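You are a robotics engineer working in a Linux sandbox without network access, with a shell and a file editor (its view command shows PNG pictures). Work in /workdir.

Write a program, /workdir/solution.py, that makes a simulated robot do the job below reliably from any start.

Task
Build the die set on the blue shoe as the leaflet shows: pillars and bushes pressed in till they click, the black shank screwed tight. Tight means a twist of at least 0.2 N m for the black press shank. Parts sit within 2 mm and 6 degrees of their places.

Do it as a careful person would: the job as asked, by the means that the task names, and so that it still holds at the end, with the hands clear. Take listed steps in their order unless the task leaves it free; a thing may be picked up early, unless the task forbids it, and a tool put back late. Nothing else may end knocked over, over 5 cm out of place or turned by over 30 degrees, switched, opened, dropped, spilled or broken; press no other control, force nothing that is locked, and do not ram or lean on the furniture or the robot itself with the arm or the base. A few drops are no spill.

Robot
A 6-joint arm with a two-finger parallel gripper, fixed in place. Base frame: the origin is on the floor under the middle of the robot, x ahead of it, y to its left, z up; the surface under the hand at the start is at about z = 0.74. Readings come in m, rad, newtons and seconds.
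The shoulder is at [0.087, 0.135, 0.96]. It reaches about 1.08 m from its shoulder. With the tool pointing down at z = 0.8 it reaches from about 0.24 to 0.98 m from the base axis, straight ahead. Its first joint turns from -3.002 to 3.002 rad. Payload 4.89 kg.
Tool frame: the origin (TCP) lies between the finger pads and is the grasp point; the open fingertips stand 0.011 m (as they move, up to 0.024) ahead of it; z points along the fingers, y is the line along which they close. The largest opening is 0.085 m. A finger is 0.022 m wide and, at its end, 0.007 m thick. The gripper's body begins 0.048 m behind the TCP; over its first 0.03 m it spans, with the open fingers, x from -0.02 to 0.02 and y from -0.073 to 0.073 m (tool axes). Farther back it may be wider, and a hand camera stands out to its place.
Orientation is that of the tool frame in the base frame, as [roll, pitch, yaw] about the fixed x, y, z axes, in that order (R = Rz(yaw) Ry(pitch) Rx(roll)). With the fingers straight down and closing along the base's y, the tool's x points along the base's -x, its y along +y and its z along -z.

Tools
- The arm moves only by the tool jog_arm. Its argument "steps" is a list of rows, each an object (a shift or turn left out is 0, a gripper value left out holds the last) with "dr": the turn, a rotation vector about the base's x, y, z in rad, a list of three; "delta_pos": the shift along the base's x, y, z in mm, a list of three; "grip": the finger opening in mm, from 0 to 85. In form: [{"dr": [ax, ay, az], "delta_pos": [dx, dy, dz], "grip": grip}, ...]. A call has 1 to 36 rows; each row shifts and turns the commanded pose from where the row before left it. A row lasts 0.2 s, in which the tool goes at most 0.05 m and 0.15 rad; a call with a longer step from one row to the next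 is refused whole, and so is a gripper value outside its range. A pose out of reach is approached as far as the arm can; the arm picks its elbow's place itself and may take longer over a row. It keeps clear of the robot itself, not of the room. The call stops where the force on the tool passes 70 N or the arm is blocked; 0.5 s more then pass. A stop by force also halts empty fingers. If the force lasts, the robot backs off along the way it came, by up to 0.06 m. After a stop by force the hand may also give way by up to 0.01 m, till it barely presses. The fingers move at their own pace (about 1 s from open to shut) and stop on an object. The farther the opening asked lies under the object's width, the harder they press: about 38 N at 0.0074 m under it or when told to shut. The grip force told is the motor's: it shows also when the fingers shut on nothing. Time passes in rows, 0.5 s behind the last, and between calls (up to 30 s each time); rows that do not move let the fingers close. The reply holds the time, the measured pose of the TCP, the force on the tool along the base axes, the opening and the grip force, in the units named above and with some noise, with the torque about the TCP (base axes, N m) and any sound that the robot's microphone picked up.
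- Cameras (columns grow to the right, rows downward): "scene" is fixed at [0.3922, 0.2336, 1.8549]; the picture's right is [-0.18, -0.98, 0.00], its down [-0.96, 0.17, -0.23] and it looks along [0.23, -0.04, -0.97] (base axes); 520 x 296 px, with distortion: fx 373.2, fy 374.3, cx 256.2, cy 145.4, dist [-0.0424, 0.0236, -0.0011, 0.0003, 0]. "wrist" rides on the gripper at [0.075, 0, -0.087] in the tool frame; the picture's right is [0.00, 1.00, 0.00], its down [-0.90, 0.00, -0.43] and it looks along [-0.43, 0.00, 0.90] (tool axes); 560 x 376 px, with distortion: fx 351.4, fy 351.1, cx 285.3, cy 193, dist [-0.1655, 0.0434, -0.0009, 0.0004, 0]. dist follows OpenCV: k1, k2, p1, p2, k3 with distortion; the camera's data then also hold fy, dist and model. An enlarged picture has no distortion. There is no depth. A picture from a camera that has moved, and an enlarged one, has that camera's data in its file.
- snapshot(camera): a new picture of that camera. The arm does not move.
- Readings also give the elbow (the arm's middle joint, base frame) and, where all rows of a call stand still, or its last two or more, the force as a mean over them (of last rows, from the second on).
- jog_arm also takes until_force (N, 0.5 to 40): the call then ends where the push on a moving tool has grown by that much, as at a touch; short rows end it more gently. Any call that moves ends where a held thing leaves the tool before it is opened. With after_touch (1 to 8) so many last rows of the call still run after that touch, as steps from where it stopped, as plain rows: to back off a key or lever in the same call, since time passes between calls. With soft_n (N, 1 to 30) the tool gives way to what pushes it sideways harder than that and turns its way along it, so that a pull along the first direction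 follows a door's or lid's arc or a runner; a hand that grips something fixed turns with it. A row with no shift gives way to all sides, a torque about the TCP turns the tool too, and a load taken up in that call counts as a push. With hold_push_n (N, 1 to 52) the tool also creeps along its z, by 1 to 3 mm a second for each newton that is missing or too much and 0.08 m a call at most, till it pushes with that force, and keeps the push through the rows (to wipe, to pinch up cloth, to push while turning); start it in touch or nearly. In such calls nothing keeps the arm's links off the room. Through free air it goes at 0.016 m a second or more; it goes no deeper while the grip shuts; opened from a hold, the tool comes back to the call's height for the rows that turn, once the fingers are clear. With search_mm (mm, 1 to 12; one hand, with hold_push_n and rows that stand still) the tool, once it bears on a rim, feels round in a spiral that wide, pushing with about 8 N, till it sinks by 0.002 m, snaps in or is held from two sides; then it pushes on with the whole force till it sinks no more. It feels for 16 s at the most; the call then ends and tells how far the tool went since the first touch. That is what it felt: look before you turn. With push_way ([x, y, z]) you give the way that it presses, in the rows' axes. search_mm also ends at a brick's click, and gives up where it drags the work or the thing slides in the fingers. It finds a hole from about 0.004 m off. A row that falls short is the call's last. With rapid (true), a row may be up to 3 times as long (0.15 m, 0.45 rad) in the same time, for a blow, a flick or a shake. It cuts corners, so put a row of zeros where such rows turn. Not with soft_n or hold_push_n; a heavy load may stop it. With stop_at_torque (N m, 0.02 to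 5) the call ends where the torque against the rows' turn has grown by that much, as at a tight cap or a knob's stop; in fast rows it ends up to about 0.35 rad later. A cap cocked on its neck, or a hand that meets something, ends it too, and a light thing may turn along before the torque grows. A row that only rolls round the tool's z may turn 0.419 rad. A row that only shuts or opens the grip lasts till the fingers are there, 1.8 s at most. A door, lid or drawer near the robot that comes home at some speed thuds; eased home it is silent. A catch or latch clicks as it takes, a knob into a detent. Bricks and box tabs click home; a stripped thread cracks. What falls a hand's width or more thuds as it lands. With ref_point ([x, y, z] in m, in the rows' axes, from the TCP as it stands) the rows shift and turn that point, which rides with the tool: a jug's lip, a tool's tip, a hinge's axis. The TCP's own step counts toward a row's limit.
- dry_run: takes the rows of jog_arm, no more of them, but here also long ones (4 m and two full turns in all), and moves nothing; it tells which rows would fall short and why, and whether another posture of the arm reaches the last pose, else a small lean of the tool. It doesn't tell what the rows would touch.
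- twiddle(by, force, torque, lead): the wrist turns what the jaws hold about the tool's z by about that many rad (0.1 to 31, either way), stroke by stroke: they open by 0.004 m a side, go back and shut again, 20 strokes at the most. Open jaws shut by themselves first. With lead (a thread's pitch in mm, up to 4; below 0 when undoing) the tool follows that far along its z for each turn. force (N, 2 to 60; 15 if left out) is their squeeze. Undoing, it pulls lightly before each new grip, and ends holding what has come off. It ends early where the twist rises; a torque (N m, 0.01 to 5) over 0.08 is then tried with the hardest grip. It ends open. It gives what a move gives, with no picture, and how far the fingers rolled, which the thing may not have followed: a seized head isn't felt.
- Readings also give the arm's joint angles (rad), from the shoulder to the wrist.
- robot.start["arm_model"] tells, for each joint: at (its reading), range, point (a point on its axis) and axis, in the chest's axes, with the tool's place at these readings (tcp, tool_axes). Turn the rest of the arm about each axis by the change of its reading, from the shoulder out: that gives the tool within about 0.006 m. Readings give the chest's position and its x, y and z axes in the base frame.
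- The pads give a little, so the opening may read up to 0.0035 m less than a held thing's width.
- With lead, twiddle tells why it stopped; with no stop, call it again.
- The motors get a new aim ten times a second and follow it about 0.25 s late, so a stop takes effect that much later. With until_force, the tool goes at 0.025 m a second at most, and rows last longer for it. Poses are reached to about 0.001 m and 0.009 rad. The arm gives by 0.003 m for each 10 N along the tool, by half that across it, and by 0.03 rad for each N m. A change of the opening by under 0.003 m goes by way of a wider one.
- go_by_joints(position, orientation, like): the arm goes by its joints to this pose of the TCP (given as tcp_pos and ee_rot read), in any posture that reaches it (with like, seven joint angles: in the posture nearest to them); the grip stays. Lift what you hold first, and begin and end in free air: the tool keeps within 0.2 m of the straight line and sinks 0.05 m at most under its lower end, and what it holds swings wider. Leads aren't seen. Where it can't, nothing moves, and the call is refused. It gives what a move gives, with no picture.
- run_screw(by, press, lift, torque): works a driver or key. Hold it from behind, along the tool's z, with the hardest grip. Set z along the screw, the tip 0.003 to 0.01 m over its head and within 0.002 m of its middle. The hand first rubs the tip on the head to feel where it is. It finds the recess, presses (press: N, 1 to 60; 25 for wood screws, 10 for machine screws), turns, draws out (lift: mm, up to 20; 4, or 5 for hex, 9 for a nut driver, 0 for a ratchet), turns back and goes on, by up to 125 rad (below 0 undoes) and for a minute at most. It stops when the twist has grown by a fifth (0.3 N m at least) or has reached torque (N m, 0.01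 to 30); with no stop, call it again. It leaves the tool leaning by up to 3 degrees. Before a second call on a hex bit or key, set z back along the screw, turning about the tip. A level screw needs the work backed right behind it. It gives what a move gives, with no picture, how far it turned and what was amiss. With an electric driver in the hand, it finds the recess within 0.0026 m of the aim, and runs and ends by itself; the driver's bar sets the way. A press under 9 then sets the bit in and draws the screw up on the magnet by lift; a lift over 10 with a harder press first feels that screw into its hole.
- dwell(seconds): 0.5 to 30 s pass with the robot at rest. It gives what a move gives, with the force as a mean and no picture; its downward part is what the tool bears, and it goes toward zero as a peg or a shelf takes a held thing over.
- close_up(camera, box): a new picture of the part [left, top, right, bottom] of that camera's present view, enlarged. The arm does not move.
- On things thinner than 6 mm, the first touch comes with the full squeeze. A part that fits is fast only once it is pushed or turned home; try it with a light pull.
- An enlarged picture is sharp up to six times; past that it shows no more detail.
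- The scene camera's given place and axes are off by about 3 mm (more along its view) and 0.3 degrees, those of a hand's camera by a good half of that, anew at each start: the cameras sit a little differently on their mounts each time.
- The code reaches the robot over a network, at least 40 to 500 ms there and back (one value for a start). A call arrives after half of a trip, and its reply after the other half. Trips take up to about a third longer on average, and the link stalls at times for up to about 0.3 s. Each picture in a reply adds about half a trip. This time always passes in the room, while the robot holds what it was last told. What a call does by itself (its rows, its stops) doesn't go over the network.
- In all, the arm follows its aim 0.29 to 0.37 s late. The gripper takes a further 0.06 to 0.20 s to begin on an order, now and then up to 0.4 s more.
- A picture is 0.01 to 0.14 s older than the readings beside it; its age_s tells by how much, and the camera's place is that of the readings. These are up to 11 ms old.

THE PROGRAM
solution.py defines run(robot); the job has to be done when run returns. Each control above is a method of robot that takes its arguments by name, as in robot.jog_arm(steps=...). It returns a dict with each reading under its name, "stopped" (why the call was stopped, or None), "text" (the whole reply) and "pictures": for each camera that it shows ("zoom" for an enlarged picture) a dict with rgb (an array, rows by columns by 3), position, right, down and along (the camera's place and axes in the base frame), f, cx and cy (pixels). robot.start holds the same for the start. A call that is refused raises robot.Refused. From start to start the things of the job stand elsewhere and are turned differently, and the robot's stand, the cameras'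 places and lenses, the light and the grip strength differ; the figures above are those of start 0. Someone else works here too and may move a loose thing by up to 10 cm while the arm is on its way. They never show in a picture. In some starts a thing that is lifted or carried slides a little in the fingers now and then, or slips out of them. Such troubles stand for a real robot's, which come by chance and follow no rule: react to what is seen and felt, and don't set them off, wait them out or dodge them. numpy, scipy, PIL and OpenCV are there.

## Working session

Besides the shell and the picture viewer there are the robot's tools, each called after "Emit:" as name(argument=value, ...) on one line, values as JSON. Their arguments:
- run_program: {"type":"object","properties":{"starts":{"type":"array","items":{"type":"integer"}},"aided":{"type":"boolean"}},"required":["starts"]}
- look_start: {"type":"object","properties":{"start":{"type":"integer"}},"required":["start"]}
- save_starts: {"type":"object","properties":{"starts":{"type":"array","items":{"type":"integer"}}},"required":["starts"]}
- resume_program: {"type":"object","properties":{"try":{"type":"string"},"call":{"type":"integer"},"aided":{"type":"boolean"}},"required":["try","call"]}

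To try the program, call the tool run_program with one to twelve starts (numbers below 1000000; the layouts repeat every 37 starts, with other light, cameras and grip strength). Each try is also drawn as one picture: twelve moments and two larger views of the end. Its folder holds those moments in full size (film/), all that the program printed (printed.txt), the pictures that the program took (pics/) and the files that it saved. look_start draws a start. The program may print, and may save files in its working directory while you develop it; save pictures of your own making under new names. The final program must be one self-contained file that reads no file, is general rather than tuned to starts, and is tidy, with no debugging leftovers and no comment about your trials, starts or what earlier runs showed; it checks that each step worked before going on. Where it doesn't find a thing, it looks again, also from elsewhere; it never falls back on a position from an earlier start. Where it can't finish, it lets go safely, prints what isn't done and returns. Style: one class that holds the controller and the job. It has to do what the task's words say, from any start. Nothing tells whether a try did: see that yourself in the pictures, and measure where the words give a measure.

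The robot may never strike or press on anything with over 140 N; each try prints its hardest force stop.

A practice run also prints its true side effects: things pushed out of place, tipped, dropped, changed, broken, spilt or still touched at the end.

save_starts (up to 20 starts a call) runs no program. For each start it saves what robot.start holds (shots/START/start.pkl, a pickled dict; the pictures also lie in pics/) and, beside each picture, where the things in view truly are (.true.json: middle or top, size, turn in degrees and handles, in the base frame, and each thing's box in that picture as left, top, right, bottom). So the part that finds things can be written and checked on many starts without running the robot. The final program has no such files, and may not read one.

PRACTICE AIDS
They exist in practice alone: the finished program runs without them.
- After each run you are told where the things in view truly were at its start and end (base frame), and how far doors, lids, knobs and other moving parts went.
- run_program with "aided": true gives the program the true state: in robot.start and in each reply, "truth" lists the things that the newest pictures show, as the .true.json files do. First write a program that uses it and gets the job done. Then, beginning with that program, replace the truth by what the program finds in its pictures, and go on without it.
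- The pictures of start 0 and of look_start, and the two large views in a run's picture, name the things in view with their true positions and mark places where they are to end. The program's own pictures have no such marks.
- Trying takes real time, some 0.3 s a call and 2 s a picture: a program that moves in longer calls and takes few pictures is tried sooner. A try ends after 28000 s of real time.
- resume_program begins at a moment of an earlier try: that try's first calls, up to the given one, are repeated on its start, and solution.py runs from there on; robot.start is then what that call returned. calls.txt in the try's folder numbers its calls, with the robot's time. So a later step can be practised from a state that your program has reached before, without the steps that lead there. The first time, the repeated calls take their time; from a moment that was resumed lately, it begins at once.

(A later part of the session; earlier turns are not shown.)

Emit:
run_program(starts=[74,91,75,76,78,80,81,83,84,85,88,90])

```text
start 74: the program ran to its end; ended at 1214 s after 750 calls; force stops 0; side effects: none; picture: runs/043_start74/film.png
truly, at the start (base frame, m): blue die shoe middle [0.595, 0.167, 0.751], turned -104.0 degrees; steel dowel middle [0.81, 0.383, 0.772], turned -66.0 degrees; black die plate middle [0.756, 0.198, 0.747], turned 11.0 degrees; brass stripper plate middle [0.484, 0.394, 0.746], turned 42.0 degrees; aluminium top shoe middle [0.562, -0.197, 0.749], turned 115.0 degrees; round die insert middle [0.825, -0.078, 0.747], turned -104.0 degrees; green die spring middle [0.444, 0.497, 0.765], turned -54.0 degrees; headed punch middle [0.472, 0.041, 0.765], turned 124.0 degrees; round die insert middle [0.675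, -0.21, 0.747], turned -166.0 degrees; green die spring middle [0.572, 0.561, 0.765], turned -50.0 degrees; headed punch middle [0.851, -0.154, 0.765], turned -177.0 degrees; guide pillar middle [0.773, 0.468, 0.806], turned -66.0 degrees; guide pillar middle [0.792, 0.426, 0.806], turned -66.0 degrees; bronze guide bush middle [0.575, 0.024, 0.753], turned 80.0 degrees; bronze guide bush middle [0.83, -0.296, 0.753], turned 168.0 degrees; black press shank middle [0.765, 0.088, 0.766], turned 75.0 degrees
truly, at the end (base frame, m): blue die shoe middle [0.596, 0.166, 0.751], turned -104.0 degrees; black die plate middle [0.596, 0.166, 0.769], turned 76.0 degrees; brass stripper plate middle [0.596, 0.165, 0.782], turned 76.0 degrees; aluminium top shoe middle [0.596, 0.166, 0.821], turned 76.0 degrees; green die spring middle [0.58, 0.102, 0.787], turned -53.0 degrees; guide pillar middle [0.611, 0.23, 0.8], turned -65.0 degrees; guide pillar middle [0.58, 0.102, 0.8], turned -65.0 degrees; bronze guide bush middle [0.58, 0.102, 0.827], turned 20.0 degrees; bronze guide bush middle [0.612, 0.23, 0.827], turned 129.0 degrees; black press shank middle [0.596, 0.166, 0.847], turned -46.0 degrees; short beech block middle [0.717, -0.045, 0.754], turned -90.0 degrees
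The die set is built.

start 91: the program ran to its end; ended at 2702 s after 1678 calls; force stops 0; side effects: none; picture: runs/043_start91/film.png
truly, at the start (base frame, m): blue die shoe middle [0.733, 0.041, 0.751], turned -82.0 degrees; steel dowel middle [0.868, 0.275, 0.772], turned -73.0 degrees; steel dowel middle [0.881, 0.233, 0.772], turned -73.0 degrees; black die plate middle [0.9, 0.076, 0.747], turned -11.0 degrees; brass stripper plate middle [0.568, 0.096, 0.746], turned 112.0 degrees; aluminium top shoe middle [0.641, -0.146, 0.749], turned -163.0 degrees; round die insert middle [0.562, -0.226, 0.747], turned 74.0 degrees; green die spring middle [0.628, 0.232, 0.765], turned 112.0 degrees; headed punch middle [0.886, -0.095, 0.765], turned -9.0 degrees; round die insert middle [0.647, -0.315, 0.747], turned -51.0 degrees; green die spring middle [0.784, 0.512, 0.765], turned -35.0 degrees; headed punch middle [0.899, -0.06, 0.765], turned 119.0 degrees; guide pillar middle [0.84, 0.363, 0.806], turned -73.0 degrees; guide pillar middle [0.854, 0.319, 0.806], turned -73.0 degrees; bronze guide bush middle [0.516, -0.24, 0.753], turned 145.0 degrees; bronze guide bush middle [0.922, -0.184, 0.753], turned 33.0 degrees
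truly, at the end (base frame, m): blue die shoe middle [0.733, 0.041, 0.751], turned -83.0 degrees; black die plate middle [0.733, 0.041, 0.769], turned -82.0 degrees; brass stripper plate middle [0.733, 0.041, 0.782], turned 98.0 degrees; aluminium top shoe middle [0.733, 0.041, 0.821], turned -83.0 degrees; green die spring middle [0.742, -0.025, 0.787], turned 104.0 degrees; green die spring middle [0.725, 0.106, 0.787], turned 5.0 degrees; guide pillar middle [0.725, 0.106, 0.8], turned -76.0 degrees; guide pillar middle [0.742, -0.025, 0.8], turned -50.0 degrees; bronze guide bush middle [0.741, -0.025, 0.827], turned -133.0 degrees; bronze guide bush middle [0.725, 0.106, 0.827], turned -9.0 degrees; black press shank middle [0.733, 0.041, 0.847], turned 140.0 degrees
Setback: the dowel has slipped out of the fingers.
Setback: the bush has slipped out of the fingers.
Setback: the bush has slipped out of the fingers.
Setback: the bush has slipped out of the fingers.
Setback: the bush cannot be taken in a way that lets it be seated.
Setback: the bush has slipped out of the fingers.
Setback: the bush cannot be taken in a way that lets it be seated.
Setback: the bush cannot be taken in a way that lets it be seated.
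Setback: the bush has slipped out of the fingers.
Setback: the arm was stopped on its way.
The die set is built.

start 75: the program ran to its end; ended at 1180 s after 705 calls; force stops 0; side effects: none; picture: runs/043_start75/film.png
truly, at the start (base frame, m): blue die shoe middle [0.863, -0.062, 0.751], turned 87.0 degrees; steel dowel middle [0.893, 0.153, 0.772], turned -85.0 degrees; black die plate middle [0.779, 0.363, 0.747], turned -5.0 degrees; brass stripper plate middle [1.014, 0.054, 0.746], turned 34.0 degrees; aluminium top shoe middle [0.747, 0.007, 0.749], turned 97.0 degrees; round die insert middle [0.82, -0.3, 0.747], turned 124.0 degrees; green die spring middle [0.965, 0.345, 0.765], turned 83.0 degrees; headed punch middle [0.972, -0.198, 0.765], turned -101.0 degrees; round die insert middle [0.801, -0.18, 0.747], turned -17.0 degrees; green die spring middle [0.732, 0.171, 0.765], turned -130.0 degrees; headed punch middle [0.834, -0.216, 0.765], turned 45.0 degrees; guide pillar middle [0.885, 0.245, 0.806], turned -85.0 degrees; guide pillar middle [0.889, 0.199, 0.806], turned -85.0 degrees; bronze guide bush middle [0.917, -0.489, 0.753], turned -155.0 degrees; bronze guide bush middle [0.676, -0.288, 0.753], turned 178.0 degrees; black press shank middle [0.977, -0.076, 0.766], turned -25.0 degrees
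truly, at the end (base frame, m): blue die shoe middle [0.863, -0.062, 0.751], turned 87.0 degrees; steel dowel middle [0.85, -0.027, 0.772], turned -104.0 degrees; black die plate middle [0.863, -0.061, 0.769], turned -93.0 degrees; brass stripper plate middle [0.863, -0.061, 0.782], turned 87.0 degrees; aluminium top shoe middle [0.863, -0.062, 0.821], turned 87.0 degrees; green die spring middle [0.867, 0.004, 0.787], turned 116.0 degrees; headed punch middle [0.862, -0.075, 0.804], turned 163.0 degrees; green die spring middle [0.86, -0.127, 0.787], turned -128.0 degrees; headed punch middle [0.864, -0.047, 0.804], turned 41.0 degrees; guide pillar middle [0.866, 0.004, 0.8], turned -42.0 degrees; guide pillar middle [0.86, -0.128, 0.8], turned -103.0 degrees; bronze guide bush middle [0.866, 0.004, 0.827], turned -159.0 degrees; bronze guide bush middle [0.86, -0.127, 0.827], turned 162.0 degrees; black press shank middle [0.863, -0.062, 0.847], turned 60.0 degrees
The die set is built.

start 76: the program ran to its end; ended at 1010 s after 709 calls; force stops 0; side effects: none; picture: runs/043_start76/film.png
truly, at the start (base frame, m): blue die shoe middle [0.653, -0.056, 0.751], turned -9.0 degrees; steel dowel middle [0.79, 0.141, 0.772], turned -106.0 degrees; steel dowel middle [0.778, 0.099, 0.772], turned -106.0 degrees; black die plate middle [0.945, 0.04, 0.747], turned -134.0 degrees; brass stripper plate middle [1.009, 0.317, 0.746], turned 40.0 degrees; aluminium top shoe middle [0.674, -0.27, 0.749], turned -130.0 degrees; round die insert middle [0.922, -0.436, 0.747], turned -48.0 degrees; green die spring middle [0.718, 0.41, 0.765], turned 123.0 degrees; headed punch middle [0.934, -0.341, 0.765], turned -94.0 degrees; round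 die insert middle [0.661, -0.162, 0.747], turned 160.0 degrees; green die spring middle [0.62, 0.305, 0.765], turned 163.0 degrees; headed punch middle [0.799, -0.018, 0.765], turned 167.0 degrees; guide pillar middle [0.815, 0.23, 0.806], turned -106.0 degrees; guide pillar middle [0.802, 0.185, 0.806], turned -106.0 degrees; bronze guide bush middle [0.661, -0.393, 0.753], turned 173.0 degrees; bronze guide bush middle [0.812, -0.503, 0.753], turned -173.0 degrees
truly, at the end (base frame, m): blue die shoe middle [0.653, -0.056, 0.751], turned -9.0 degrees; black die plate middle [0.654, -0.056, 0.769], turned 171.0 degrees; brass stripper plate middle [0.653, -0.056, 0.782], turned 170.0 degrees; aluminium top shoe middle [0.653, -0.056, 0.821], turned -10.0 degrees; green die spring middle [0.588, -0.045, 0.787], turned 69.0 degrees; green die spring middle [0.718, -0.067, 0.787], turned 171.0 degrees; guide pillar middle [0.588, -0.046, 0.8], turned -100.0 degrees; guide pillar middle [0.718, -0.067, 0.8], turned -100.0 degrees; bronze guide bush middle [0.718, -0.067, 0.827], turned -62.0 degrees; bronze guide bush middle [0.588, -0.045, 0.827], turned -47.0 degrees; black press shank middle [0.653, -0.056, 0.847], turned 147.0 degrees; drilled beech block middle [0.796, 0.164, 0.754], turned -106.0 degrees
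The die set is built.

start 78: the program ran to its end; ended at 1290 s after 814 calls; force stops 0; side effects: none; picture: runs/043_start78/film.png
truly, at the start (base frame, m): blue die shoe middle [0.617, -0.081, 0.751], turned 177.0 degrees; steel dowel middle [0.811, 0.156, 0.772], turned -91.0 degrees; steel dowel middle [0.81, 0.112, 0.772], turned -91.0 degrees; black die plate middle [0.525, 0.198, 0.747], turned -27.0 degrees; brass stripper plate middle [0.646, 0.183, 0.746], turned -126.0 degrees; aluminium top shoe middle [0.621, -0.328, 0.749], turned 99.0 degrees; round die insert middle [0.795, -0.427, 0.747], turned 77.0 degrees; green die spring middle [0.623, 0.083, 0.765], turned 139.0 degrees; headed punch middle [0.737, -0.435, 0.765], turned -167.0 degrees; round die insert middle [0.727, -0.237, 0.747], turned -132.0 degrees; green die spring middle [0.801, 0.352, 0.765], turned -119.0 degrees; headed punch middle [0.963, 0.006, 0.765], turned -80.0 degrees; guide pillar middle [0.813, 0.248, 0.806], turned -91.0 degrees; guide pillar middle [0.812, 0.202, 0.806], turned -91.0 degrees; bronze guide bush middle [1.004, -0.391, 0.753], turned 155.0 degrees; bronze guide bush middle [0.654, -0.518, 0.753], turned 32.0 degrees
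truly, at the end (base frame, m): blue die shoe middle [0.616, -0.081, 0.751], turned 176.0 degrees; steel dowel middle [0.581, -0.093, 0.772], turned -81.0 degrees; black die plate middle [0.616, -0.081, 0.769], turned -4.0 degrees; brass stripper plate middle [0.616, -0.081, 0.782], turned 176.0 degrees; aluminium top shoe middle [0.616, -0.081, 0.821], turned 176.0 degrees; green die spring middle [0.683, -0.085, 0.787], turned 172.0 degrees; green die spring middle [0.551, -0.077, 0.787], turned -123.0 degrees; guide pillar middle [0.55, -0.077, 0.8], turned -95.0 degrees; guide pillar middle [0.682, -0.085, 0.8], turned -95.0 degrees; bronze guide bush middle [0.551, -0.077, 0.827], turned -128.0 degrees; bronze guide bush middle [0.682, -0.085, 0.827], turned 105.0 degrees; black press shank middle [0.616, -0.081, 0.847], turned 38.0 degrees; short beech block middle [0.817, -0.295, 0.754], turned -90.0 degrees
Setback: the spring has slipped out of the fingers.
Setback: the bush has slipped out of the fingers.
The die set is built.

start 80: the program ran to its end; ended at 1228 s after 809 calls; force stops 0; side effects: none; picture: runs/043_start80/film.png
truly, at the start (base frame, m): blue die shoe middle [0.582, 0.063, 0.751], turned -21.0 degrees; steel dowel middle [0.834, 0.135, 0.772], turned -74.0 degrees; steel dowel middle [0.846, 0.093, 0.772], turned -74.0 degrees; black die plate middle [0.69, 0.251, 0.747], turned 97.0 degrees; brass stripper plate middle [0.661, -0.227, 0.746], turned 80.0 degrees; aluminium top shoe middle [0.793, -0.442, 0.749], turned -176.0 degrees; round die insert middle [0.539, -0.51, 0.747], turned 157.0 degrees; green die spring middle [0.779, 0.364, 0.765], turned 22.0 degrees; headed punch middle [0.797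, -0.176, 0.765], turned -155.0 degrees; round die insert middle [0.663, -0.14, 0.747], turned -70.0 degrees; green die spring middle [0.721, 0.402, 0.765], turned 77.0 degrees; headed punch middle [0.58, -0.329, 0.765], turned -78.0 degrees; guide pillar middle [0.809, 0.224, 0.806], turned -74.0 degrees; guide pillar middle [0.821, 0.18, 0.806], turned -74.0 degrees; bronze guide bush middle [0.788, -0.527, 0.753], turned -133.0 degrees; bronze guide bush middle [0.515, -0.255, 0.753], turned -178.0 degrees
truly, at the end (base frame, m): blue die shoe middle [0.582, 0.063, 0.751], turned -21.0 degrees; black die plate middle [0.582, 0.064, 0.769], turned -21.0 degrees; brass stripper plate middle [0.582, 0.063, 0.782], turned -21.0 degrees; aluminium top shoe middle [0.582, 0.063, 0.821], turned 159.0 degrees; green die spring middle [0.52, 0.087, 0.787], turned 11.0 degrees; green die spring middle [0.644, 0.04, 0.787], turned 87.0 degrees; guide pillar middle [0.644, 0.04, 0.8], turned -79.0 degrees; guide pillar middle [0.52, 0.086, 0.8], turned -79.0 degrees; bronze guide bush middle [0.644, 0.04, 0.827], turned -154.0 degrees; bronze guide bush middle [0.52, 0.087, 0.827], turned 150.0 degrees; black press shank middle [0.582, 0.063, 0.847], turned 85.0 degrees
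Setback: the dowel does not sit in its place.
Setback: the insert cannot be seated as it lies in the fingers.
The die set is built.

start 81: the program ran to its end; ended at 2031 s after 1049 calls; force stops 0; side effects: none; picture: runs/043_start81/film.png
truly, at the start (base frame, m): blue die shoe middle [0.744, 0.039, 0.751], turned -88.0 degrees; steel dowel middle [0.798, 0.212, 0.772], turned -76.0 degrees; black die plate middle [0.885, -0.04, 0.747], turned -17.0 degrees; brass stripper plate middle [0.603, 0.104, 0.746], turned 130.0 degrees; aluminium top shoe middle [0.702, -0.162, 0.749], turned 100.0 degrees; round die insert middle [0.815, -0.323, 0.747], turned -169.0 degrees; green die spring middle [0.887, 0.242, 0.765], turned 81.0 degrees; headed punch middle [0.939, -0.116, 0.765], turned 7.0 degrees; round die insert middle [0.75, -0.468, 0.747], turned 61.0 degrees; green die spring middle [0.836, 0.532, 0.765], turned 63.0 degrees; headed punch middle [0.827, -0.378, 0.765], turned -83.0 degrees; guide pillar middle [0.764, 0.344, 0.806], turned -76.0 degrees; guide pillar middle [0.776, 0.299, 0.806], turned -76.0 degrees; bronze guide bush middle [0.958, -0.379, 0.753], turned -113.0 degrees; bronze guide bush middle [0.913, -0.162, 0.753], turned 97.0 degrees; black press shank middle [0.767, -0.444, 0.765], turned -173.0 degrees
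truly, at the end (base frame, m): blue die shoe middle [0.744, 0.039, 0.751], turned -88.0 degrees; steel dowel middle [0.729, 0.073, 0.772], turned -75.0 degrees; black die plate middle [0.744, 0.039, 0.769], turned -88.0 degrees; brass stripper plate middle [0.744, 0.039, 0.782], turned 91.0 degrees; aluminium top shoe middle [0.744, 0.039, 0.821], turned 91.0 degrees; green die spring middle [0.746, -0.027, 0.787], turned -118.0 degrees; green die spring middle [0.742, 0.105, 0.787], turned 114.0 degrees; guide pillar middle [0.742, 0.105, 0.8], turned -74.0 degrees; guide pillar middle [0.746, -0.027, 0.8], turned -59.0 degrees; bronze guide bush middle [0.742, 0.105, 0.827], turned -51.0 degrees; bronze guide bush middle [0.745, -0.027, 0.827], turned 63.0 degrees; black press shank middle [0.744, 0.039, 0.847], turned -119.0 degrees; short beech block middle [0.817, -0.195, 0.754], turned -90.0 degrees
Setback: the dowel has slipped out of the fingers.
Setback: the insert is not where it was seen.
Setback: the spring has slipped out of the fingers.
Setback: the spring is not where it was seen.
Setback: the top has slipped out of the fingers.
The die set is built.

start 83: the program ran to its end; ended at 965 s after 683 calls; force stops 0; side effects: none; picture: runs/043_start83/film.png
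truly, at the start (base frame, m): blue die shoe middle [0.666, 0.106, 0.751], turned -9.0 degrees; black die plate middle [0.865, 0.223, 0.747], turned -116.0 degrees; brass stripper plate middle [0.524, 0.487, 0.746], turned -76.0 degrees; aluminium top shoe middle [0.667, -0.146, 0.749], turned -105.0 degrees; round die insert middle [0.737, -0.027, 0.747], turned 135.0 degrees; green die spring middle [0.819, 0.5, 0.765], turned 28.0 degrees; headed punch middle [0.896, 0.034, 0.765], turned -37.0 degrees; round die insert middle [0.848, -0.049, 0.747], turned -106.0 degrees; green die spring middle [0.645, 0.53, 0.765], turned -83.0 degrees; headed punch middle [0.692, -0.311, 0.765], turned -58.0 degrees; guide pillar middle [0.733, 0.427, 0.806], turned -108.0 degrees; guide pillar middle [0.718, 0.384, 0.806], turned -108.0 degrees; bronze guide bush middle [0.607, -0.023, 0.753], turned -172.0 degrees; bronze guide bush middle [0.502, -0.242, 0.753], turned -172.0 degrees; black press shank middle [0.793, -0.031, 0.766], turned -163.0 degrees; short beech block middle [0.767, -0.145, 0.754], turned -90.0 degrees
truly, at the end (base frame, m): blue die shoe middle [0.666, 0.105, 0.751], turned -9.0 degrees; steel dowel middle [0.63, 0.097, 0.772], turned -114.0 degrees; black die plate middle [0.666, 0.106, 0.769], turned 171.0 degrees; brass stripper plate middle [0.666, 0.106, 0.782], turned 170.0 degrees; aluminium top shoe middle [0.666, 0.105, 0.821], turned -9.0 degrees; green die spring middle [0.6, 0.116, 0.787], turned 34.0 degrees; green die spring middle [0.731, 0.094, 0.787], turned -153.0 degrees; guide pillar middle [0.601, 0.116, 0.8], turned -102.0 degrees; guide pillar middle [0.731, 0.095, 0.8], turned -102.0 degrees; bronze guide bush middle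 [0.601, 0.116, 0.827], turned -78.0 degrees; bronze guide bush middle [0.731, 0.094, 0.827], turned -77.0 degrees; black press shank middle [0.666, 0.105, 0.847], turned 80.0 degrees; short beech block middle [0.767, -0.145, 0.754], turned -90.0 degrees
The die set is built.

start 84: the program ran to its end; ended at 1155 s after 718 calls; force stops 0; side effects: none; picture: runs/043_start84/film.png
truly, at the start (base frame, m): blue die shoe middle [0.659, 0.037, 0.751], turned 112.0 degrees; black die plate middle [0.683, 0.47, 0.747], turned -20.0 degrees; brass stripper plate middle [0.55, 0.253, 0.746], turned 100.0 degrees; aluminium top shoe middle [0.667, -0.179, 0.749], turned -14.0 degrees; round die insert middle [0.614, -0.274, 0.747], turned -29.0 degrees; green die spring middle [0.707, 0.35, 0.765], turned -47.0 degrees; headed punch middle [0.93, 0.031, 0.765], turned 2.0 degrees; round die insert middle [0.764, -0.37, 0.747], turned -115.0 degrees; green die spring middle [0.689, 0.286, 0.765], turned -97.0 degrees; headed punch middle [0.812, -0.545, 0.765], turned -25.0 degrees; guide pillar middle [0.894, 0.288, 0.806], turned -122.0 degrees; guide pillar middle [0.869, 0.249, 0.806], turned -122.0 degrees; bronze guide bush middle [0.759, -0.512, 0.753], turned -99.0 degrees; bronze guide bush middle [0.952, -0.225, 0.753], turned 5.0 degrees; black press shank middle [0.836, -0.013, 0.766], turned 76.0 degrees
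truly, at the end (base frame, m): blue die shoe middle [0.659, 0.037, 0.751], turned 112.0 degrees; steel dowel middle [0.634, 0.063, 0.772], turned -117.0 degrees; black die plate middle [0.66, 0.037, 0.769], turned -68.0 degrees; brass stripper plate middle [0.66, 0.036, 0.782], turned 112.0 degrees; aluminium top shoe middle [0.659, 0.037, 0.821], turned -68.0 degrees; green die spring middle [0.635, 0.098, 0.787], turned -40.0 degrees; green die spring middle [0.684, -0.025, 0.787], turned -91.0 degrees; guide pillar middle [0.635, 0.098, 0.8], turned -115.0 degrees; guide pillar middle [0.684, -0.025, 0.8], turned -116.0 degrees; bronze guide bush middle [0.683, -0.025, 0.827], turned -152.0 degrees; bronze guide bush middle [0.635, 0.098, 0.827], turned -63.0 degrees; black press shank middle [0.659, 0.037, 0.847], turned 108.0 degrees
The die set is built.

start 85: the program ran to its end; ended at 1002 s after 684 calls; force stops 0; side effects: none; picture: runs/043_start85/film.png
truly, at the start (base frame, m): blue die shoe middle [0.676, -0.055, 0.751], turned -58.0 degrees; black die plate middle [0.869, -0.064, 0.747], turned 117.0 degrees; brass stripper plate middle [0.851, 0.171, 0.746], turned 89.0 degrees; aluminium top shoe middle [0.637, -0.243, 0.749], turned -3.0 degrees; round die insert middle [0.501, -0.455, 0.747], turned 31.0 degrees; green die spring middle [0.95, 0.138, 0.765], turned 24.0 degrees; headed punch middle [0.824, -0.327, 0.765], turned 156.0 degrees; round die insert middle [0.747, -0.569, 0.747], turned -124.0 degrees; green die spring middle [0.628, 0.175, 0.765], turned -97.0 degrees; headed punch middle [0.856, -0.168, 0.765], turned 76.0 degrees; guide pillar middle [0.738, 0.227, 0.806], turned -93.0 degrees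; guide pillar middle [0.735, 0.182, 0.806], turned -93.0 degrees; bronze guide bush middle [0.667, -0.372, 0.753], turned 7.0 degrees; bronze guide bush middle [0.704, -0.424, 0.753], turned 36.0 degrees; black press shank middle [0.635, -0.567, 0.766], turned 124.0 degrees
truly, at the end (base frame, m): blue die shoe middle [0.676, -0.055, 0.751], turned -58.0 degrees; steel dowel middle [0.646, -0.034, 0.772], turned 89.0 degrees; black die plate middle [0.676, -0.055, 0.769], turned 122.0 degrees; brass stripper plate middle [0.676, -0.055, 0.782], turned 122.0 degrees; aluminium top shoe middle [0.676, -0.055, 0.821], turned -58.0 degrees; green die spring middle [0.641, 0.001, 0.787], turned 26.0 degrees; headed punch middle [0.683, -0.067, 0.804], turned 96.0 degrees; green die spring middle [0.711, -0.111, 0.787], turned -95.0 degrees; headed punch middle [0.669, -0.043, 0.804], turned 75.0 degrees; guide pillar middle [0.641, 0.001, 0.8], turned -92.0 degrees; guide pillar middle [0.711, -0.111, 0.8], turned -91.0 degrees; bronze guide bush middle [0.711, -0.111, 0.827], turned 8.0 degrees; bronze guide bush middle [0.641, 0.001, 0.827], turned -37.0 degrees; black press shank middle [0.676, -0.055, 0.847], turned 109.0 degrees
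The die set is built.

start 88: the program ran to its end; ended at 1279 s after 810 calls; force stops 0; side effects: none; picture: runs/043_start88/film.png
truly, at the start (base frame, m): blue die shoe middle [0.683, -0.081, 0.751], turned 163.0 degrees; steel dowel middle [0.847, 0.098, 0.772], turned -94.0 degrees; steel dowel middle [0.844, 0.054, 0.772], turned -94.0 degrees; black die plate middle [0.894, -0.175, 0.747], turned -126.0 degrees; brass stripper plate middle [0.991, 0.132, 0.746], turned 4.0 degrees; aluminium top shoe middle [0.62, -0.322, 0.749], turned -76.0 degrees; round die insert middle [0.813, -0.23, 0.747], turned 31.0 degrees; green die spring middle [0.741, 0.356, 0.765], turned -122.0 degrees; headed punch middle [0.836, -0.084, 0.765], turned -70.0 degrees; round die insert middle [0.845, -0.513, 0.747], turned -128.0 degrees; green die spring middle [0.916, 0.278, 0.765], turned -138.0 degrees; headed punch middle [0.695, -0.278, 0.765], turned -122.0 degrees; guide pillar middle [0.854, 0.19, 0.806], turned -94.0 degrees; guide pillar middle [0.85, 0.144, 0.806], turned -94.0 degrees; bronze guide bush middle [0.781, -0.375, 0.753], turned -44.0 degrees; bronze guide bush middle [0.744, -0.495, 0.753], turned -42.0 degrees
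truly, at the end (base frame, m): blue die shoe middle [0.684, -0.081, 0.751], turned 163.0 degrees; black die plate middle [0.684, -0.082, 0.769], turned 163.0 degrees; brass stripper plate middle [0.684, -0.082, 0.782], turned -17.0 degrees; aluminium top shoe middle [0.684, -0.081, 0.821], turned -17.0 degrees; green die spring middle [0.747, -0.101, 0.787], turned -124.0 degrees; green die spring middle [0.621, -0.062, 0.787], turned -137.0 degrees; guide pillar middle [0.62, -0.062, 0.8], turned -96.0 degrees; guide pillar middle [0.747, -0.1, 0.8], turned -97.0 degrees; bronze guide bush middle [0.747, -0.101, 0.827], turned 28.0 degrees; bronze guide bush middle [0.621, -0.062, 0.827], turned 8.0 degrees; black press shank middle [0.684, -0.081, 0.847], turned -29.0 degrees
Setback: the bush has been moved.
Setback: the bush is not where it was seen.
The die set is built.

start 90: the program ran to its end; ended at 1145 s after 707 calls; force stops 0; side effects: none; picture: runs/043_start90/film.png
truly, at the start (base frame, m): blue die shoe middle [0.684, 0.045, 0.751], turned 35.0 degrees; black die plate middle [0.654, 0.194, 0.747], turned 6.0 degrees; brass stripper plate middle [0.897, 0.09, 0.746], turned 87.0 degrees; aluminium top shoe middle [0.659, -0.155, 0.749], turned 24.0 degrees; round die insert middle [0.563, -0.276, 0.747], turned -81.0 degrees; green die spring middle [0.789, 0.402, 0.765], turned -172.0 degrees; headed punch middle [0.821, 0.046, 0.765], turned 125.0 degrees; round die insert middle [0.743, -0.362, 0.747], turned 167.0 degrees; green die spring middle [0.938, 0.48, 0.765], turned 12.0 degrees; headed punch middle [0.93, -0.016, 0.765], turned 32.0 degrees; guide pillar middle [0.899, 0.343, 0.806], turned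 -89.0 degrees; guide pillar middle [0.899, 0.297, 0.806], turned -89.0 degrees; bronze guide bush middle [0.769, -0.321, 0.753], turned 173.0 degrees; bronze guide bush middle [0.619, -0.426, 0.753], turned -94.0 degrees; black press shank middle [0.888, -0.18, 0.766], turned 96.0 degrees
truly, at the end (base frame, m): blue die shoe middle [0.684, 0.045, 0.751], turned 35.0 degrees; black die plate middle [0.684, 0.045, 0.769], turned 36.0 degrees; brass stripper plate middle [0.684, 0.044, 0.782], turned 35.0 degrees; aluminium top shoe middle [0.685, 0.045, 0.821], turned 35.0 degrees; green die spring middle [0.63, 0.007, 0.787], turned -173.0 degrees; guide pillar middle [0.631, 0.007, 0.8], turned -84.0 degrees; bronze guide bush middle [0.738, 0.083, 0.827], turned -137.0 degrees; bronze guide bush middle [0.631, 0.007, 0.827], turned -90.0 degrees; black press shank middle [0.685, 0.045, 0.847], turned -141.0 degrees
The die set is built.
```

```bash
cd /workdir; ./lg 043_start91 135 | awk '$1>700' | grep -v "measure\| ref \|slot\|above\|ease\|lead" | cut -c1-135 | head -130
```

```text
 711.9 c92 MISSING ['bush'] 
 727.1 c97 examine bush [ 890.  -232.7] rest 0.54 [ 890.9 -232.2  753.2] 180.00 d060 d061
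 727.1 c102 grasp bush 25.39 [  -3.4   20.3 2300. ] 43.00 
 738.9 c105 grasp bush 25.35 [  -3.4   20.3 2300. ] 43.00 
 748.4 c105 gripped [ 894.5 -219.5  766. ] [-0.1  0.1  0.1] [0.02, 0.0, 0.0] open 28.7 41.40 
 758.9 c106 set down [ 755.1 -358.8  766.8] [ 0.3 -1.1  0.6] [-0.04, 0.02, 0.0] open 28.7 40.80 stopped in row 7: TOUCH 
 761.6 c110 grasp bush 24.48 [  -3.4   20.3 2300. ] 43.00 
 766.8 c114 grasp bush 24.47 [  -3.4   20.3 2300. ] 43.00 
 776.8 c114 gripped [ 751.5 -345.5  766.5] [-0.1  0.1 -0.1] [0.01, 0.01, 0.0] open 28.5 40.90 
 787.0 c115 set down [ 756.  -360.5  766.4] [-1.7  0.1  1.5] [-0.06, 0.0, -0.03] open 28.5 41.10 stopped in row 8: TOUCH 
 789.7 c119 grasp bush 24.48 [  -3.4   20.3 2300. ] 43.00 
 794.6 c123 grasp bush 24.47 [  -3.4   20.3 2300. ] 43.00 
 804.3 c123 gripped [ 752.7 -348.3  766. ] [ 0.2 -0.2  0.1] [0.0, -0.02, 0.02] open 28.8 41.00 
 814.4 c124 set down [ 754.8 -360.6  766.6] [0.2 0.1 0.8] [0.04, 0.0, -0.01] open 28.8 40.60 stopped in row 8: TOUCH 
 817.1 c128 grasp bush 24.48 [  -3.4   20.3 2300. ] 43.00 
 831.7 c132 grasp bush 24.44 [  -3.4   20.3 2300. ] 43.00 
 843.0 c132 gripped [ 742.  -358.   765.9] [ 0.1 -0.1  0.3] [-0.03, 0.02, 0.02] open 28.9 40.80 
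 852.0 c133 set down [ 734.3 -360.9  766.2] [1.4 0.1 0.8] [-0.03, 0.04, -0.04] open 28.9 41.20 stopped in row 7: TOUCH 
 854.7 c137 grasp bush 24.45 [  -3.4   20.3 2300. ] 43.00 
 859.8 c141 grasp bush 24.44 [  -3.4   20.3 2300. ] 43.00 
 874.0 c141 gripped [ 721.9 -360.9  767.1] [-0.2 -0.   0.1] [-0.03, 0.0, 0.01] open 28.8 40.50 
 882.0 c142 set down [ 714.8 -360.5  766.4] [0.  0.8 0.7] [0.0, 0.0, 0.0] open 28.8 40.70 stopped in row 8: TOUCH 
 884.6 c147 grasp bush 24.44 [  -3.4   20.3 2300. ] 43.00 
 890.1 c151 grasp bush 24.44 [  -3.4   20.3 2300. ] 43.00 
 901.4 c151 gripped [ 703.6 -360.6  765.7] [ 0.1 -0.2  0. ] [0.0, 0.01, -0.05] open 28.6 41.10 
 903.6 c151 SETBACK the bush has slipped out of the fingers 
 909.6 c153 examine bush [ 715.  -360.4] rest 0.55 [ 715.1 -364.1  753.2] 180.00 d074 d075
 909.6 c157 grasp bush 24.48 [  -3.4   20.3 2300. ] 43.00 
 918.3 c162 grasp bush 24.44 [  -3.4   20.3 2300. ] 43.00 
 929.5 c162 gripped [ 708.8 -375.5  766.3] [ 0.1 -0.2 -0.2] [0.01, 0.02, 0.02] open 28.8 40.90 
 938.3 c163 set down [ 694.6 -379.1  766.1] [ 0.3 -0.2  0.4] [-0.02, 0.0, 0.0] open 28.8 40.50 stopped in row 7: TOUCH 
 941.1 c168 grasp bush 24.44 [  -3.4   20.3 2300. ] 43.00 
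 946.9 c172 grasp bush 24.44 [  -3.4   20.3 2300. ] 43.00 
 958.4 c172 gripped [ 688.2 -390.2  767.3] [ 0.1 -0.   0.2] [0.0, 0.02, 0.0] open 28.8 40.80 
 960.6 c173 hold bush [0.  0.2 1.1] 0.43 0.47 d080
 962.5 c173 hold bush [0.  0.2 0.6] 0.41 0.45 d081
 967.5 c173 set down [ 693.8 -379.8  766.3] [ 0.9 -0.5  0.2] [0.0, -0.01, -0.01] open 28.5 40.80 stopped in row 8: TOUCH 
 970.4 c178 grasp bush 24.44 [  -3.4   20.3 2300. ] 43.00 
 975.9 c182 grasp bush 24.44 [  -3.4   20.3 2300. ] 43.00 
 988.5 c182 gripped [ 688.5 -391.1  766.6] [-0.1 -0.1  0.2] [0.01, 0.01, 0.01] open 28.8 40.80 
 998.5 c183 set down [ 695.2 -378.5  766.4] [ 0.6 -0.3  0.6] [0.0, 0.03, 0.0] open 28.8 41.20 stopped in row 8: TOUCH 
1001.3 c188 grasp bush 24.44 [  -3.4   20.3 2300. ] 43.00 
1006.7 c192 grasp bush 24.44 [  -3.4   20.3 2300. ] 43.00 
1018.7 c193 gripped [ 688.9 -389.1  766.9] [-0.2 -0.   0.1] [0.01, 0.01, 0.0] open 29.0 41.10 
1020.8 c193 SETBACK the bush has slipped out of the fingers 
1026.2 c194 examine bush [ 696.9 -378.8] rest 0.55 [ 696.  -378.4  753.2] 180.00 d086 d087
1026.2 c199 grasp bush 24.48 [  -3.4   20.3 2300. ] 43.00 
1034.5 c204 grasp bush 24.44 [  -3.4   20.3 2300. ] 43.00 
1046.2 c204 gripped [ 683.2 -381.4  766.5] [-0.1 -0.   0. ] [-0.04, -0.03, 0.0] open 28.9 41.10 
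1054.2 c205 set down [ 675.7 -380.2  766.3] [ 0.  -0.1  0.5] [-0.03, -0.05, 0.01] open 28.9 40.60 stopped in row 7: TOUCH 
1057.0 c209 grasp bush 24.44 [  -3.4   20.3 2300. ] 43.00 
1062.7 c214 grasp bush 24.44 [  -3.4   20.3 2300. ] 43.00 
1073.8 c214 gripped [ 664.2 -386.2  766.7] [-0.2 -0.1 -0.1] [0.03, 0.06, -0.03] open 28.7 40.60 
1081.6 c215 set down [ 654.9 -379.   766.5] [-0.2  1.2  0.6] [0.03, -0.02, 0.02] open 28.7 40.90 stopped in row 7: TOUCH 
1084.3 c220 grasp bush 24.45 [  -3.4   20.3 2300. ] 43.00 
1090.2 c225 grasp bush 24.44 [  -3.4   20.3 2300. ] 43.00 
1103.0 c225 gripped [ 643.7 -385.2  766.7] [-0.1  0.3  0.5] [-0.01, -0.05, 0.0] open 28.9 40.20 
1112.9 c226 set down [ 635.8 -380.4  766.4] [-0.1 -0.8  0.4] [-0.03, -0.03, 0.0] open 28.9 41.00 stopped in row 8: TOUCH 
1115.6 c231 grasp bush 24.45 [  -3.4   20.3 2300. ] 43.00 
1121.6 c236 grasp bush 24.44 [  -3.4   20.3 2300. ] 43.00 
1133.7 c236 gripped [ 624.3 -386.8  766.1] [0.1 0.1 0.2] [-0.04, -0.02, -0.04] open 28.6 41.40 
1141.5 c237 set down [ 634.6 -379.9  766.2] [-0.4 -0.2  0.5] [0.0, -0.02, -0.02] open 28.6 40.40 stopped in row 7: TOUCH 
1144.3 c241 grasp bush 24.45 [  -3.4   20.3 2300. ] 43.00 
1149.8 c246 grasp bush 24.44 [  -3.4   20.3 2300. ] 43.00 
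1163.6 c246 gripped [ 624.3 -387.   766.9] [-0.4  0.3  0.4] [0.01, -0.01, -0.01] open 28.8 41.50 
1172.3 c247 set down [ 614.4 -378.2  766.5] [0.2 0.7 0.8] [0.01, 0.01, -0.03] open 28.8 40.60 stopped in row 7: TOUCH 
1175.1 c252 grasp bush 24.44 [  -3.4   20.3 2300. ] 43.00 
1180.9 c257 grasp bush 24.44 [  -3.4   20.3 2300. ] 43.00 
1193.1 c257 gripped [ 603.4 -384.8  767.3] [ 0.  -0.   0.2] [-0.01, 0.0, -0.01] open 28.7 41.10 
1202.2 c258 set down [ 595.2 -379.9  766.4] [0.2 0.2 0.1] [0.0, 0.0, 0.0] open 28.7 41.10 stopped in row 8: TOUCH 
1204.7 c263 grasp bush 24.44 [  -3.4   20.3 2300. ] 43.00 
1210.9 c268 grasp bush 24.44 [  -3.4   20.3 2300. ] 43.00 
1223.8 c268 gripped [ 584.8 -385.8  767.1] [-0.1 -0.1 -0.1] [0.0, 0.0, 0.01] open 28.7 40.80 
1232.7 c269 set down [ 574.6 -380.1  766.4] [ 0.5 -0.5  0.7] [0.0, -0.01, 0.03] open 28.7 41.30 stopped in row 8: TOUCH 
1235.5 c274 grasp bush 24.45 [  -3.4   20.3 2300. ] 43.00 
1241.7 c279 grasp bush 24.44 [  -3.4   20.3 2300. ] 43.00 
1255.9 c280 gripped [ 563.9 -386.8  766.7] [-0.2  0.2  0.1] [0.04, -0.03, 0.0] open 28.8 41.00 
1258.0 c280 SETBACK the bush cannot be taken in a way that lets it be seated 
1266.5 c281 set down [ 554.9 -381.5  766.3] [ 1.1 -0.2  0.3] [0.0, -0.02, 0.04] open 28.8 41.00 stopped in row 6: TOUCH 
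1269.3 c286 grasp bush 24.44 [  -3.4   20.3 2300. ] 43.00 
1275.5 c291 grasp bush 24.44 [  -3.4   20.3 2300. ] 43.00 
1288.8 c291 gripped [ 544.  -388.5  765.7] [-0.   0.2  0.2] [-0.02, 0.0, 0.03] open 28.7 40.70 
1296.5 c292 set down [ 534.1 -379.5  766. ] [ 0.  -0.1 -0.1] [-0.01, -0.03, -0.01] open 28.7 41.00 stopped in row 7: TOUCH 
1299.4 c297 grasp bush 24.44 [  -3.4   20.3 2300. ] 43.00 
1305.3 c301 grasp bush 24.44 [  -3.4   20.3 2300. ] 43.00 
1316.2 c302 gripped [ 523.1 -385.8  767.2] [-0.2  0.1  0.3] [0.02, 0.02, -0.01] open 28.3 41.20 
1326.5 c303 set down [ 534.6 -380.4  766.3] [0.2 0.  0.2] [0.02, -0.02, -0.02] open 28.3 41.00 stopped in row 9: TOUCH 
1329.0 c307 grasp bush 24.44 [  -3.4   20.3 2300. ] 43.00 
1335.0 c312 grasp bush 24.44 [  -3.4   20.3 2300. ] 43.00 
1346.8 c312 gripped [ 523.5 -387.1  765.8] [0.1 0.1 0.4] [0.01, 0.01, 0.0] open 28.9 40.80 
1355.7 c313 set down [ 534.3 -380.8  766.2] [ 0.7 -0.1  1.1] [-0.02, -0.01, 0.04] open 28.9 40.50 stopped in row 8: TOUCH 
1358.5 c318 grasp bush 24.45 [  -3.4   20.3 2300. ] 43.00 
1364.4 c323 grasp bush 24.44 [  -3.4   20.3 2300. ] 43.00 
1376.8 c323 gripped [ 523.5 -386.8  766.4] [-0.1  0.3  0.2] [0.04, -0.01, 0.01] open 28.9 41.00 
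1385.8 c324 set down [ 535.4 -379.5  766.6] [-0.1  0.2  0.8] [0.03, 0.0, -0.04] open 28.9 40.60 stopped in row 8: TOUCH 
1388.5 c329 grasp bush 24.44 [  -3.4   20.3 2300. ] 43.00 
1394.7 c334 grasp bush 24.44 [  -3.4   20.3 2300. ] 43.00 
1407.7 c334 gripped [ 525.2 -385.   766.4] [0.2 0.2 0.2] [0.02, 0.03, 0.04] open 28.7 40.60 
1409.8 c335 SETBACK the bush has slipped out of the fingers 
1416.0 c336 examine bush [ 534.9 -380.2] rest 0.49 [ 535.2 -391.1  753.2] 180.00 d114 d115
1416.0 c342 examine bush [ 534.9 -380.2] lean 0.50 [ 535.  -391.3  752.2] 179.86 d116 d117
1416.0 c345 grasp bush 24.47 [  -3.4   20.3 2300. ] 43.00 
1428.7 c348 grasp bush 24.43 [  -3.4   20.3 2300. ] 43.00 
1439.2 c348 gripped [ 526.8 -400.   765.2] [ 0.  -0.3  0.2] [-0.01, -0.01, -0.04] open 28.2 41.40 
1448.7 c350 set down [ 534.4 -399.8  765.4] [ 0.8  0.3 -0.3] [0.01, 0.0, 0.02] open 28.2 40.40 stopped in row 8: TOUCH 
1451.4 c355 grasp bush 24.44 [  -3.4   20.3 2300. ] 43.00 
1457.6 c360 grasp bush 24.44 [  -3.4   20.3 2300. ] 43.00 
1469.2 c360 gripped [ 527.8 -411.4  766. ] [-0.1 -0.  -0.2] [-0.01, 0.01, 0.0] open 28.1 41.00 
1477.2 c361 set down [ 534.8 -420.   766.2] [ 0.6  0.8 -0.6] [0.06, 0.01, -0.03] open 28.1 40.80 stopped in row 8: TOUCH 
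1479.7 c366 grasp bush 24.45 [  -3.4   20.3 2300. ] 43.00 
1485.9 c371 grasp bush 24.44 [  -3.4   20.3 2300. ] 43.00 
1498.0 c371 gripped [ 529. -431.  767.] [ 0.1 -0.2  0.3] [0.0, 0.01, -0.01] open 28.4 40.90 
1506.8 c372 set down [ 535.  -438.8  766.7] [ 0.1  0.  -0.2] [-0.04, -0.03, 0.03] open 28.4 40.40 stopped in row 7: TOUCH 
1509.6 c378 grasp bush 24.45 [  -3.4   20.3 2300. ] 43.00 
1516.3 c383 grasp bush 24.44 [  -3.4   20.3 2300. ] 43.00 
1528.9 c384 gripped [ 528.4 -449.8  765.8] [-0.  -0.1  0.1] [-0.01, 0.0, 0.02] open 28.6 40.90 
1536.9 c385 set down [ 535.2 -440.2  766.3] [0.  0.2 0.6] [-0.01, 0.01, -0.01] open 28.6 40.60 stopped in row 8: TOUCH 
1539.7 c390 grasp bush 24.45 [  -3.4   20.3 2300. ] 43.00 
1545.8 c395 grasp bush 24.44 [  -3.4   20.3 2300. ] 43.00 
1559.8 c395 gripped [ 528.9 -451.5  765.7] [ 0.1 -0.1 -0.1] [0.01, -0.01, -0.02] open 28.6 41.00 
1569.0 c396 set down [ 534.9 -460.7  766.4] [0.  0.  0.9] [-0.02, -0.04, -0.02] open 28.6 40.20 stopped in row 7: TOUCH 
1571.7 c401 grasp bush 24.44 [  -3.4   20.3 2300. ] 43.00 
1578.1 c407 grasp bush 24.44 [  -3.4   20.3 2300. ] 43.00 
1589.3 c407 gripped [ 529.  -470.8  765.7] [-0.1 -0.   0.1] [0.0, 0.03, 0.02] open 28.3 41.10 
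1597.4 c408 set down [ 535.7 -480.4  766.4] [-0.3  0.4 -0.1] [0.02, -0.02, -0.01] open 28.3 40.60 stopped in row 7: TOUCH 
1600.1 c414 grasp bush 24.44 [  -3.4   20.3 2300. ] 43.00 
1607.5 c420 grasp bush 24.44 [  -3.4   20.3 2300. ] 43.00 
1620.5 c420 gripped [ 529.7 -491.3  766.8] [-0.2  0.1 -0. ] [0.0, -0.02, 0.03] open 28.3 40.70 
1629.6 c422 set down [ 536.2 -499.9  766.1] [-0.1  0.7 -0.1] [0.02, -0.04, -0.01] open 28.3 40.50 stopped in row 8: TOUCH 
1632.4 c428 grasp bush 24.44 [  -3.4   20.3 2300. ] 43.00 
```

```bash
cd /workdir; ./lg 043_start91 150 | grep -v "measure\| ref \|slot\|above\|ease\|lead" | awk '$1>1940 && $1<2330' | cut -c1-150 | tail -42; ./lg 043_start91 150 | awk '$1>600 && $1<712' | cut -c1-150 | tail -12
```

```text
1944.4 c544 gripped [ 528.9 -511.8  766.5] [ 0.1 -0.1  0.3] [-0.02, 0.0, 0.0] open 28.3 40.90 
1953.5 c545 set down [ 535.2 -500.8  766.6] [-0.1 -0.2  0.5] [0.0, 0.02, 0.01] open 28.3 40.40 stopped in row 8: TOUCH 
1956.2 c550 grasp bush 24.45 [  -3.4   20.3 2300. ] 43.00 
1962.5 c556 grasp bush 24.44 [  -3.4   20.3 2300. ] 43.00 
1977.7 c556 gripped [ 529.3 -511.1  765.9] [-0.1 -0.1  0. ] [-0.03, 0.02, -0.01] open 28.4 41.10 
1979.9 c556 SETBACK the bush has slipped out of the fingers 
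1986.4 c558 examine bush [ 534.  -500.6] rest 0.05 [ 508.7 -518.2  753.5] 78.00 
1986.4 c565 examine bush [ 534.  -500.6] lean 0.03 [ 508.8 -516.7  752.8] 110.24 
2035.1 c571 MISSING ['bush'] 
2049.6 c576 examine bush [ 776.4 -588.1] rest 0.15 [ 792.9 -571.1  753.5] 78.00 
2049.6 c584 examine bush [ 776.4 -588.1] lean 0.13 [ 759.7 -601.6  759.6] 45.96 
2067.2 c585 examine bush [361.7 363. ] rest 0.04 [370.6 359.9 753.5] 78.00 
2067.2 c592 examine bush [361.7 363. ] lean 0.00 [379.6 364.4 756.2] 67.35 
2084.2 c593 examine bush [ 521. -628.] rest 0.03 [ 527.6 -651.2  753.5] 78.00 
2084.2 c598 examine bush [ 521. -628.] lean 0.00 [ 504.  -641.6  743.1] 77.04 
2103.6 c598 HEARD heard: thud 
2103.6 c598 hindered [ 502.5 -196.9 1020.5] [ 0.   0.2 -0.1] [0.0, 0.02, -0.01] open 0.0 33.20 heard: thud stopped in row 6: the held thing left the t
2103.6 c598 SETBACK the arm was stopped on its way 
2109.1 c600 examine bush [ 534.  -500.6] rest 0.03 [ 528.1 -499.9  753.5] 78.00 
2109.1 c604 examine bush [ 534.  -500.6] lean -0.00 [ 529.6 -483.   747.1] 102.54 
2152.4 c608 MISSING ['bush'] 
2163.5 c612 examine bush [634.7 -99.1] rest 0.56 [ 636.3 -104.9  753.5] 78.00 d154 d155
2163.5 c618 grasp bush 5.44 [ -2.4  26.7 700. ] 43.00 
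2175.7 c624 grasp bush 5.36 [ -2.4  26.7 700. ] 43.00 
2188.0 c624 gripped [643.5 -88.7 776.5] [0.  0.2 0.7] [0.0, 0.01, -0.01] open 28.7 40.60 
2207.8 c625 pushed [ 705.5 -127.4  748.1] [-2.2  2.1 12.3] [0.18, 0.18, 0.01] open 28.7 40.50 
2219.6 c625 HEARD heard: snap 
2224.3 c625 pressed -0.4 [ 705.6 -126.9  791.9] [-3.7  1.7 16.3] [0.03, 0.23, -0.01] open 19.4 1.30 
2227.1 c625 seated bush [ 0.   0.  -0.1 -0.  -0.4 -0.7] 0.78 d159
2241.1 c626 gripped [ 641.3 -145.6  764.5] [-0.1  0.2  0.3] [0.11, -0.24, -0.03] open 49.9 39.90 
2249.6 c627 expect shoe 0.00 0 d163
2324.0 c627 seated top [-0.4  0.1 -0.2 -2.5 -0.4  0.2] 0.82 d164
 644.8 c71 measure bush [-0.8 -0.   0.  -0. ] 0.79 d059
 644.8 c71 ref [ 0.1 -0.1 -1.8] 0.79 0.81 hold [-0.7 23.2  4.7] 
 649.4 c71 hindered [ 742.2 -136.5  811.7] [ 0.9 -0.4  1.2] [0.0, 0.06, 0.03] open 0.0 32.80 stopped in row 7: the held thing left the tool; the comma
 649.4 c71 SETBACK the bush has slipped out of the fingers 
 654.7 c73 examine bush [ 742.1 -136.4] rest 0.11 [ 717.1 -138.4  753.5] 78.00 
 654.7 c86 examine bush [ 742.1 -136.4] lean 0.07 [ 715.9 -126.7  749.5] 54.68 
 711.9 c92 MISSING ['bush'] 
 711.9 c95   lead [ 890.  -232.7] 0.48 
 711.9 c95   lead [657.9 626. ] 0.35 
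 711.9 c95   lead [571.1 628.8] 0.32 
 711.9 c95   lead [ 742.1 -171.4] 0.27 
 711.9 c95   lead [ 742.1 -101.4] 0.27 
```

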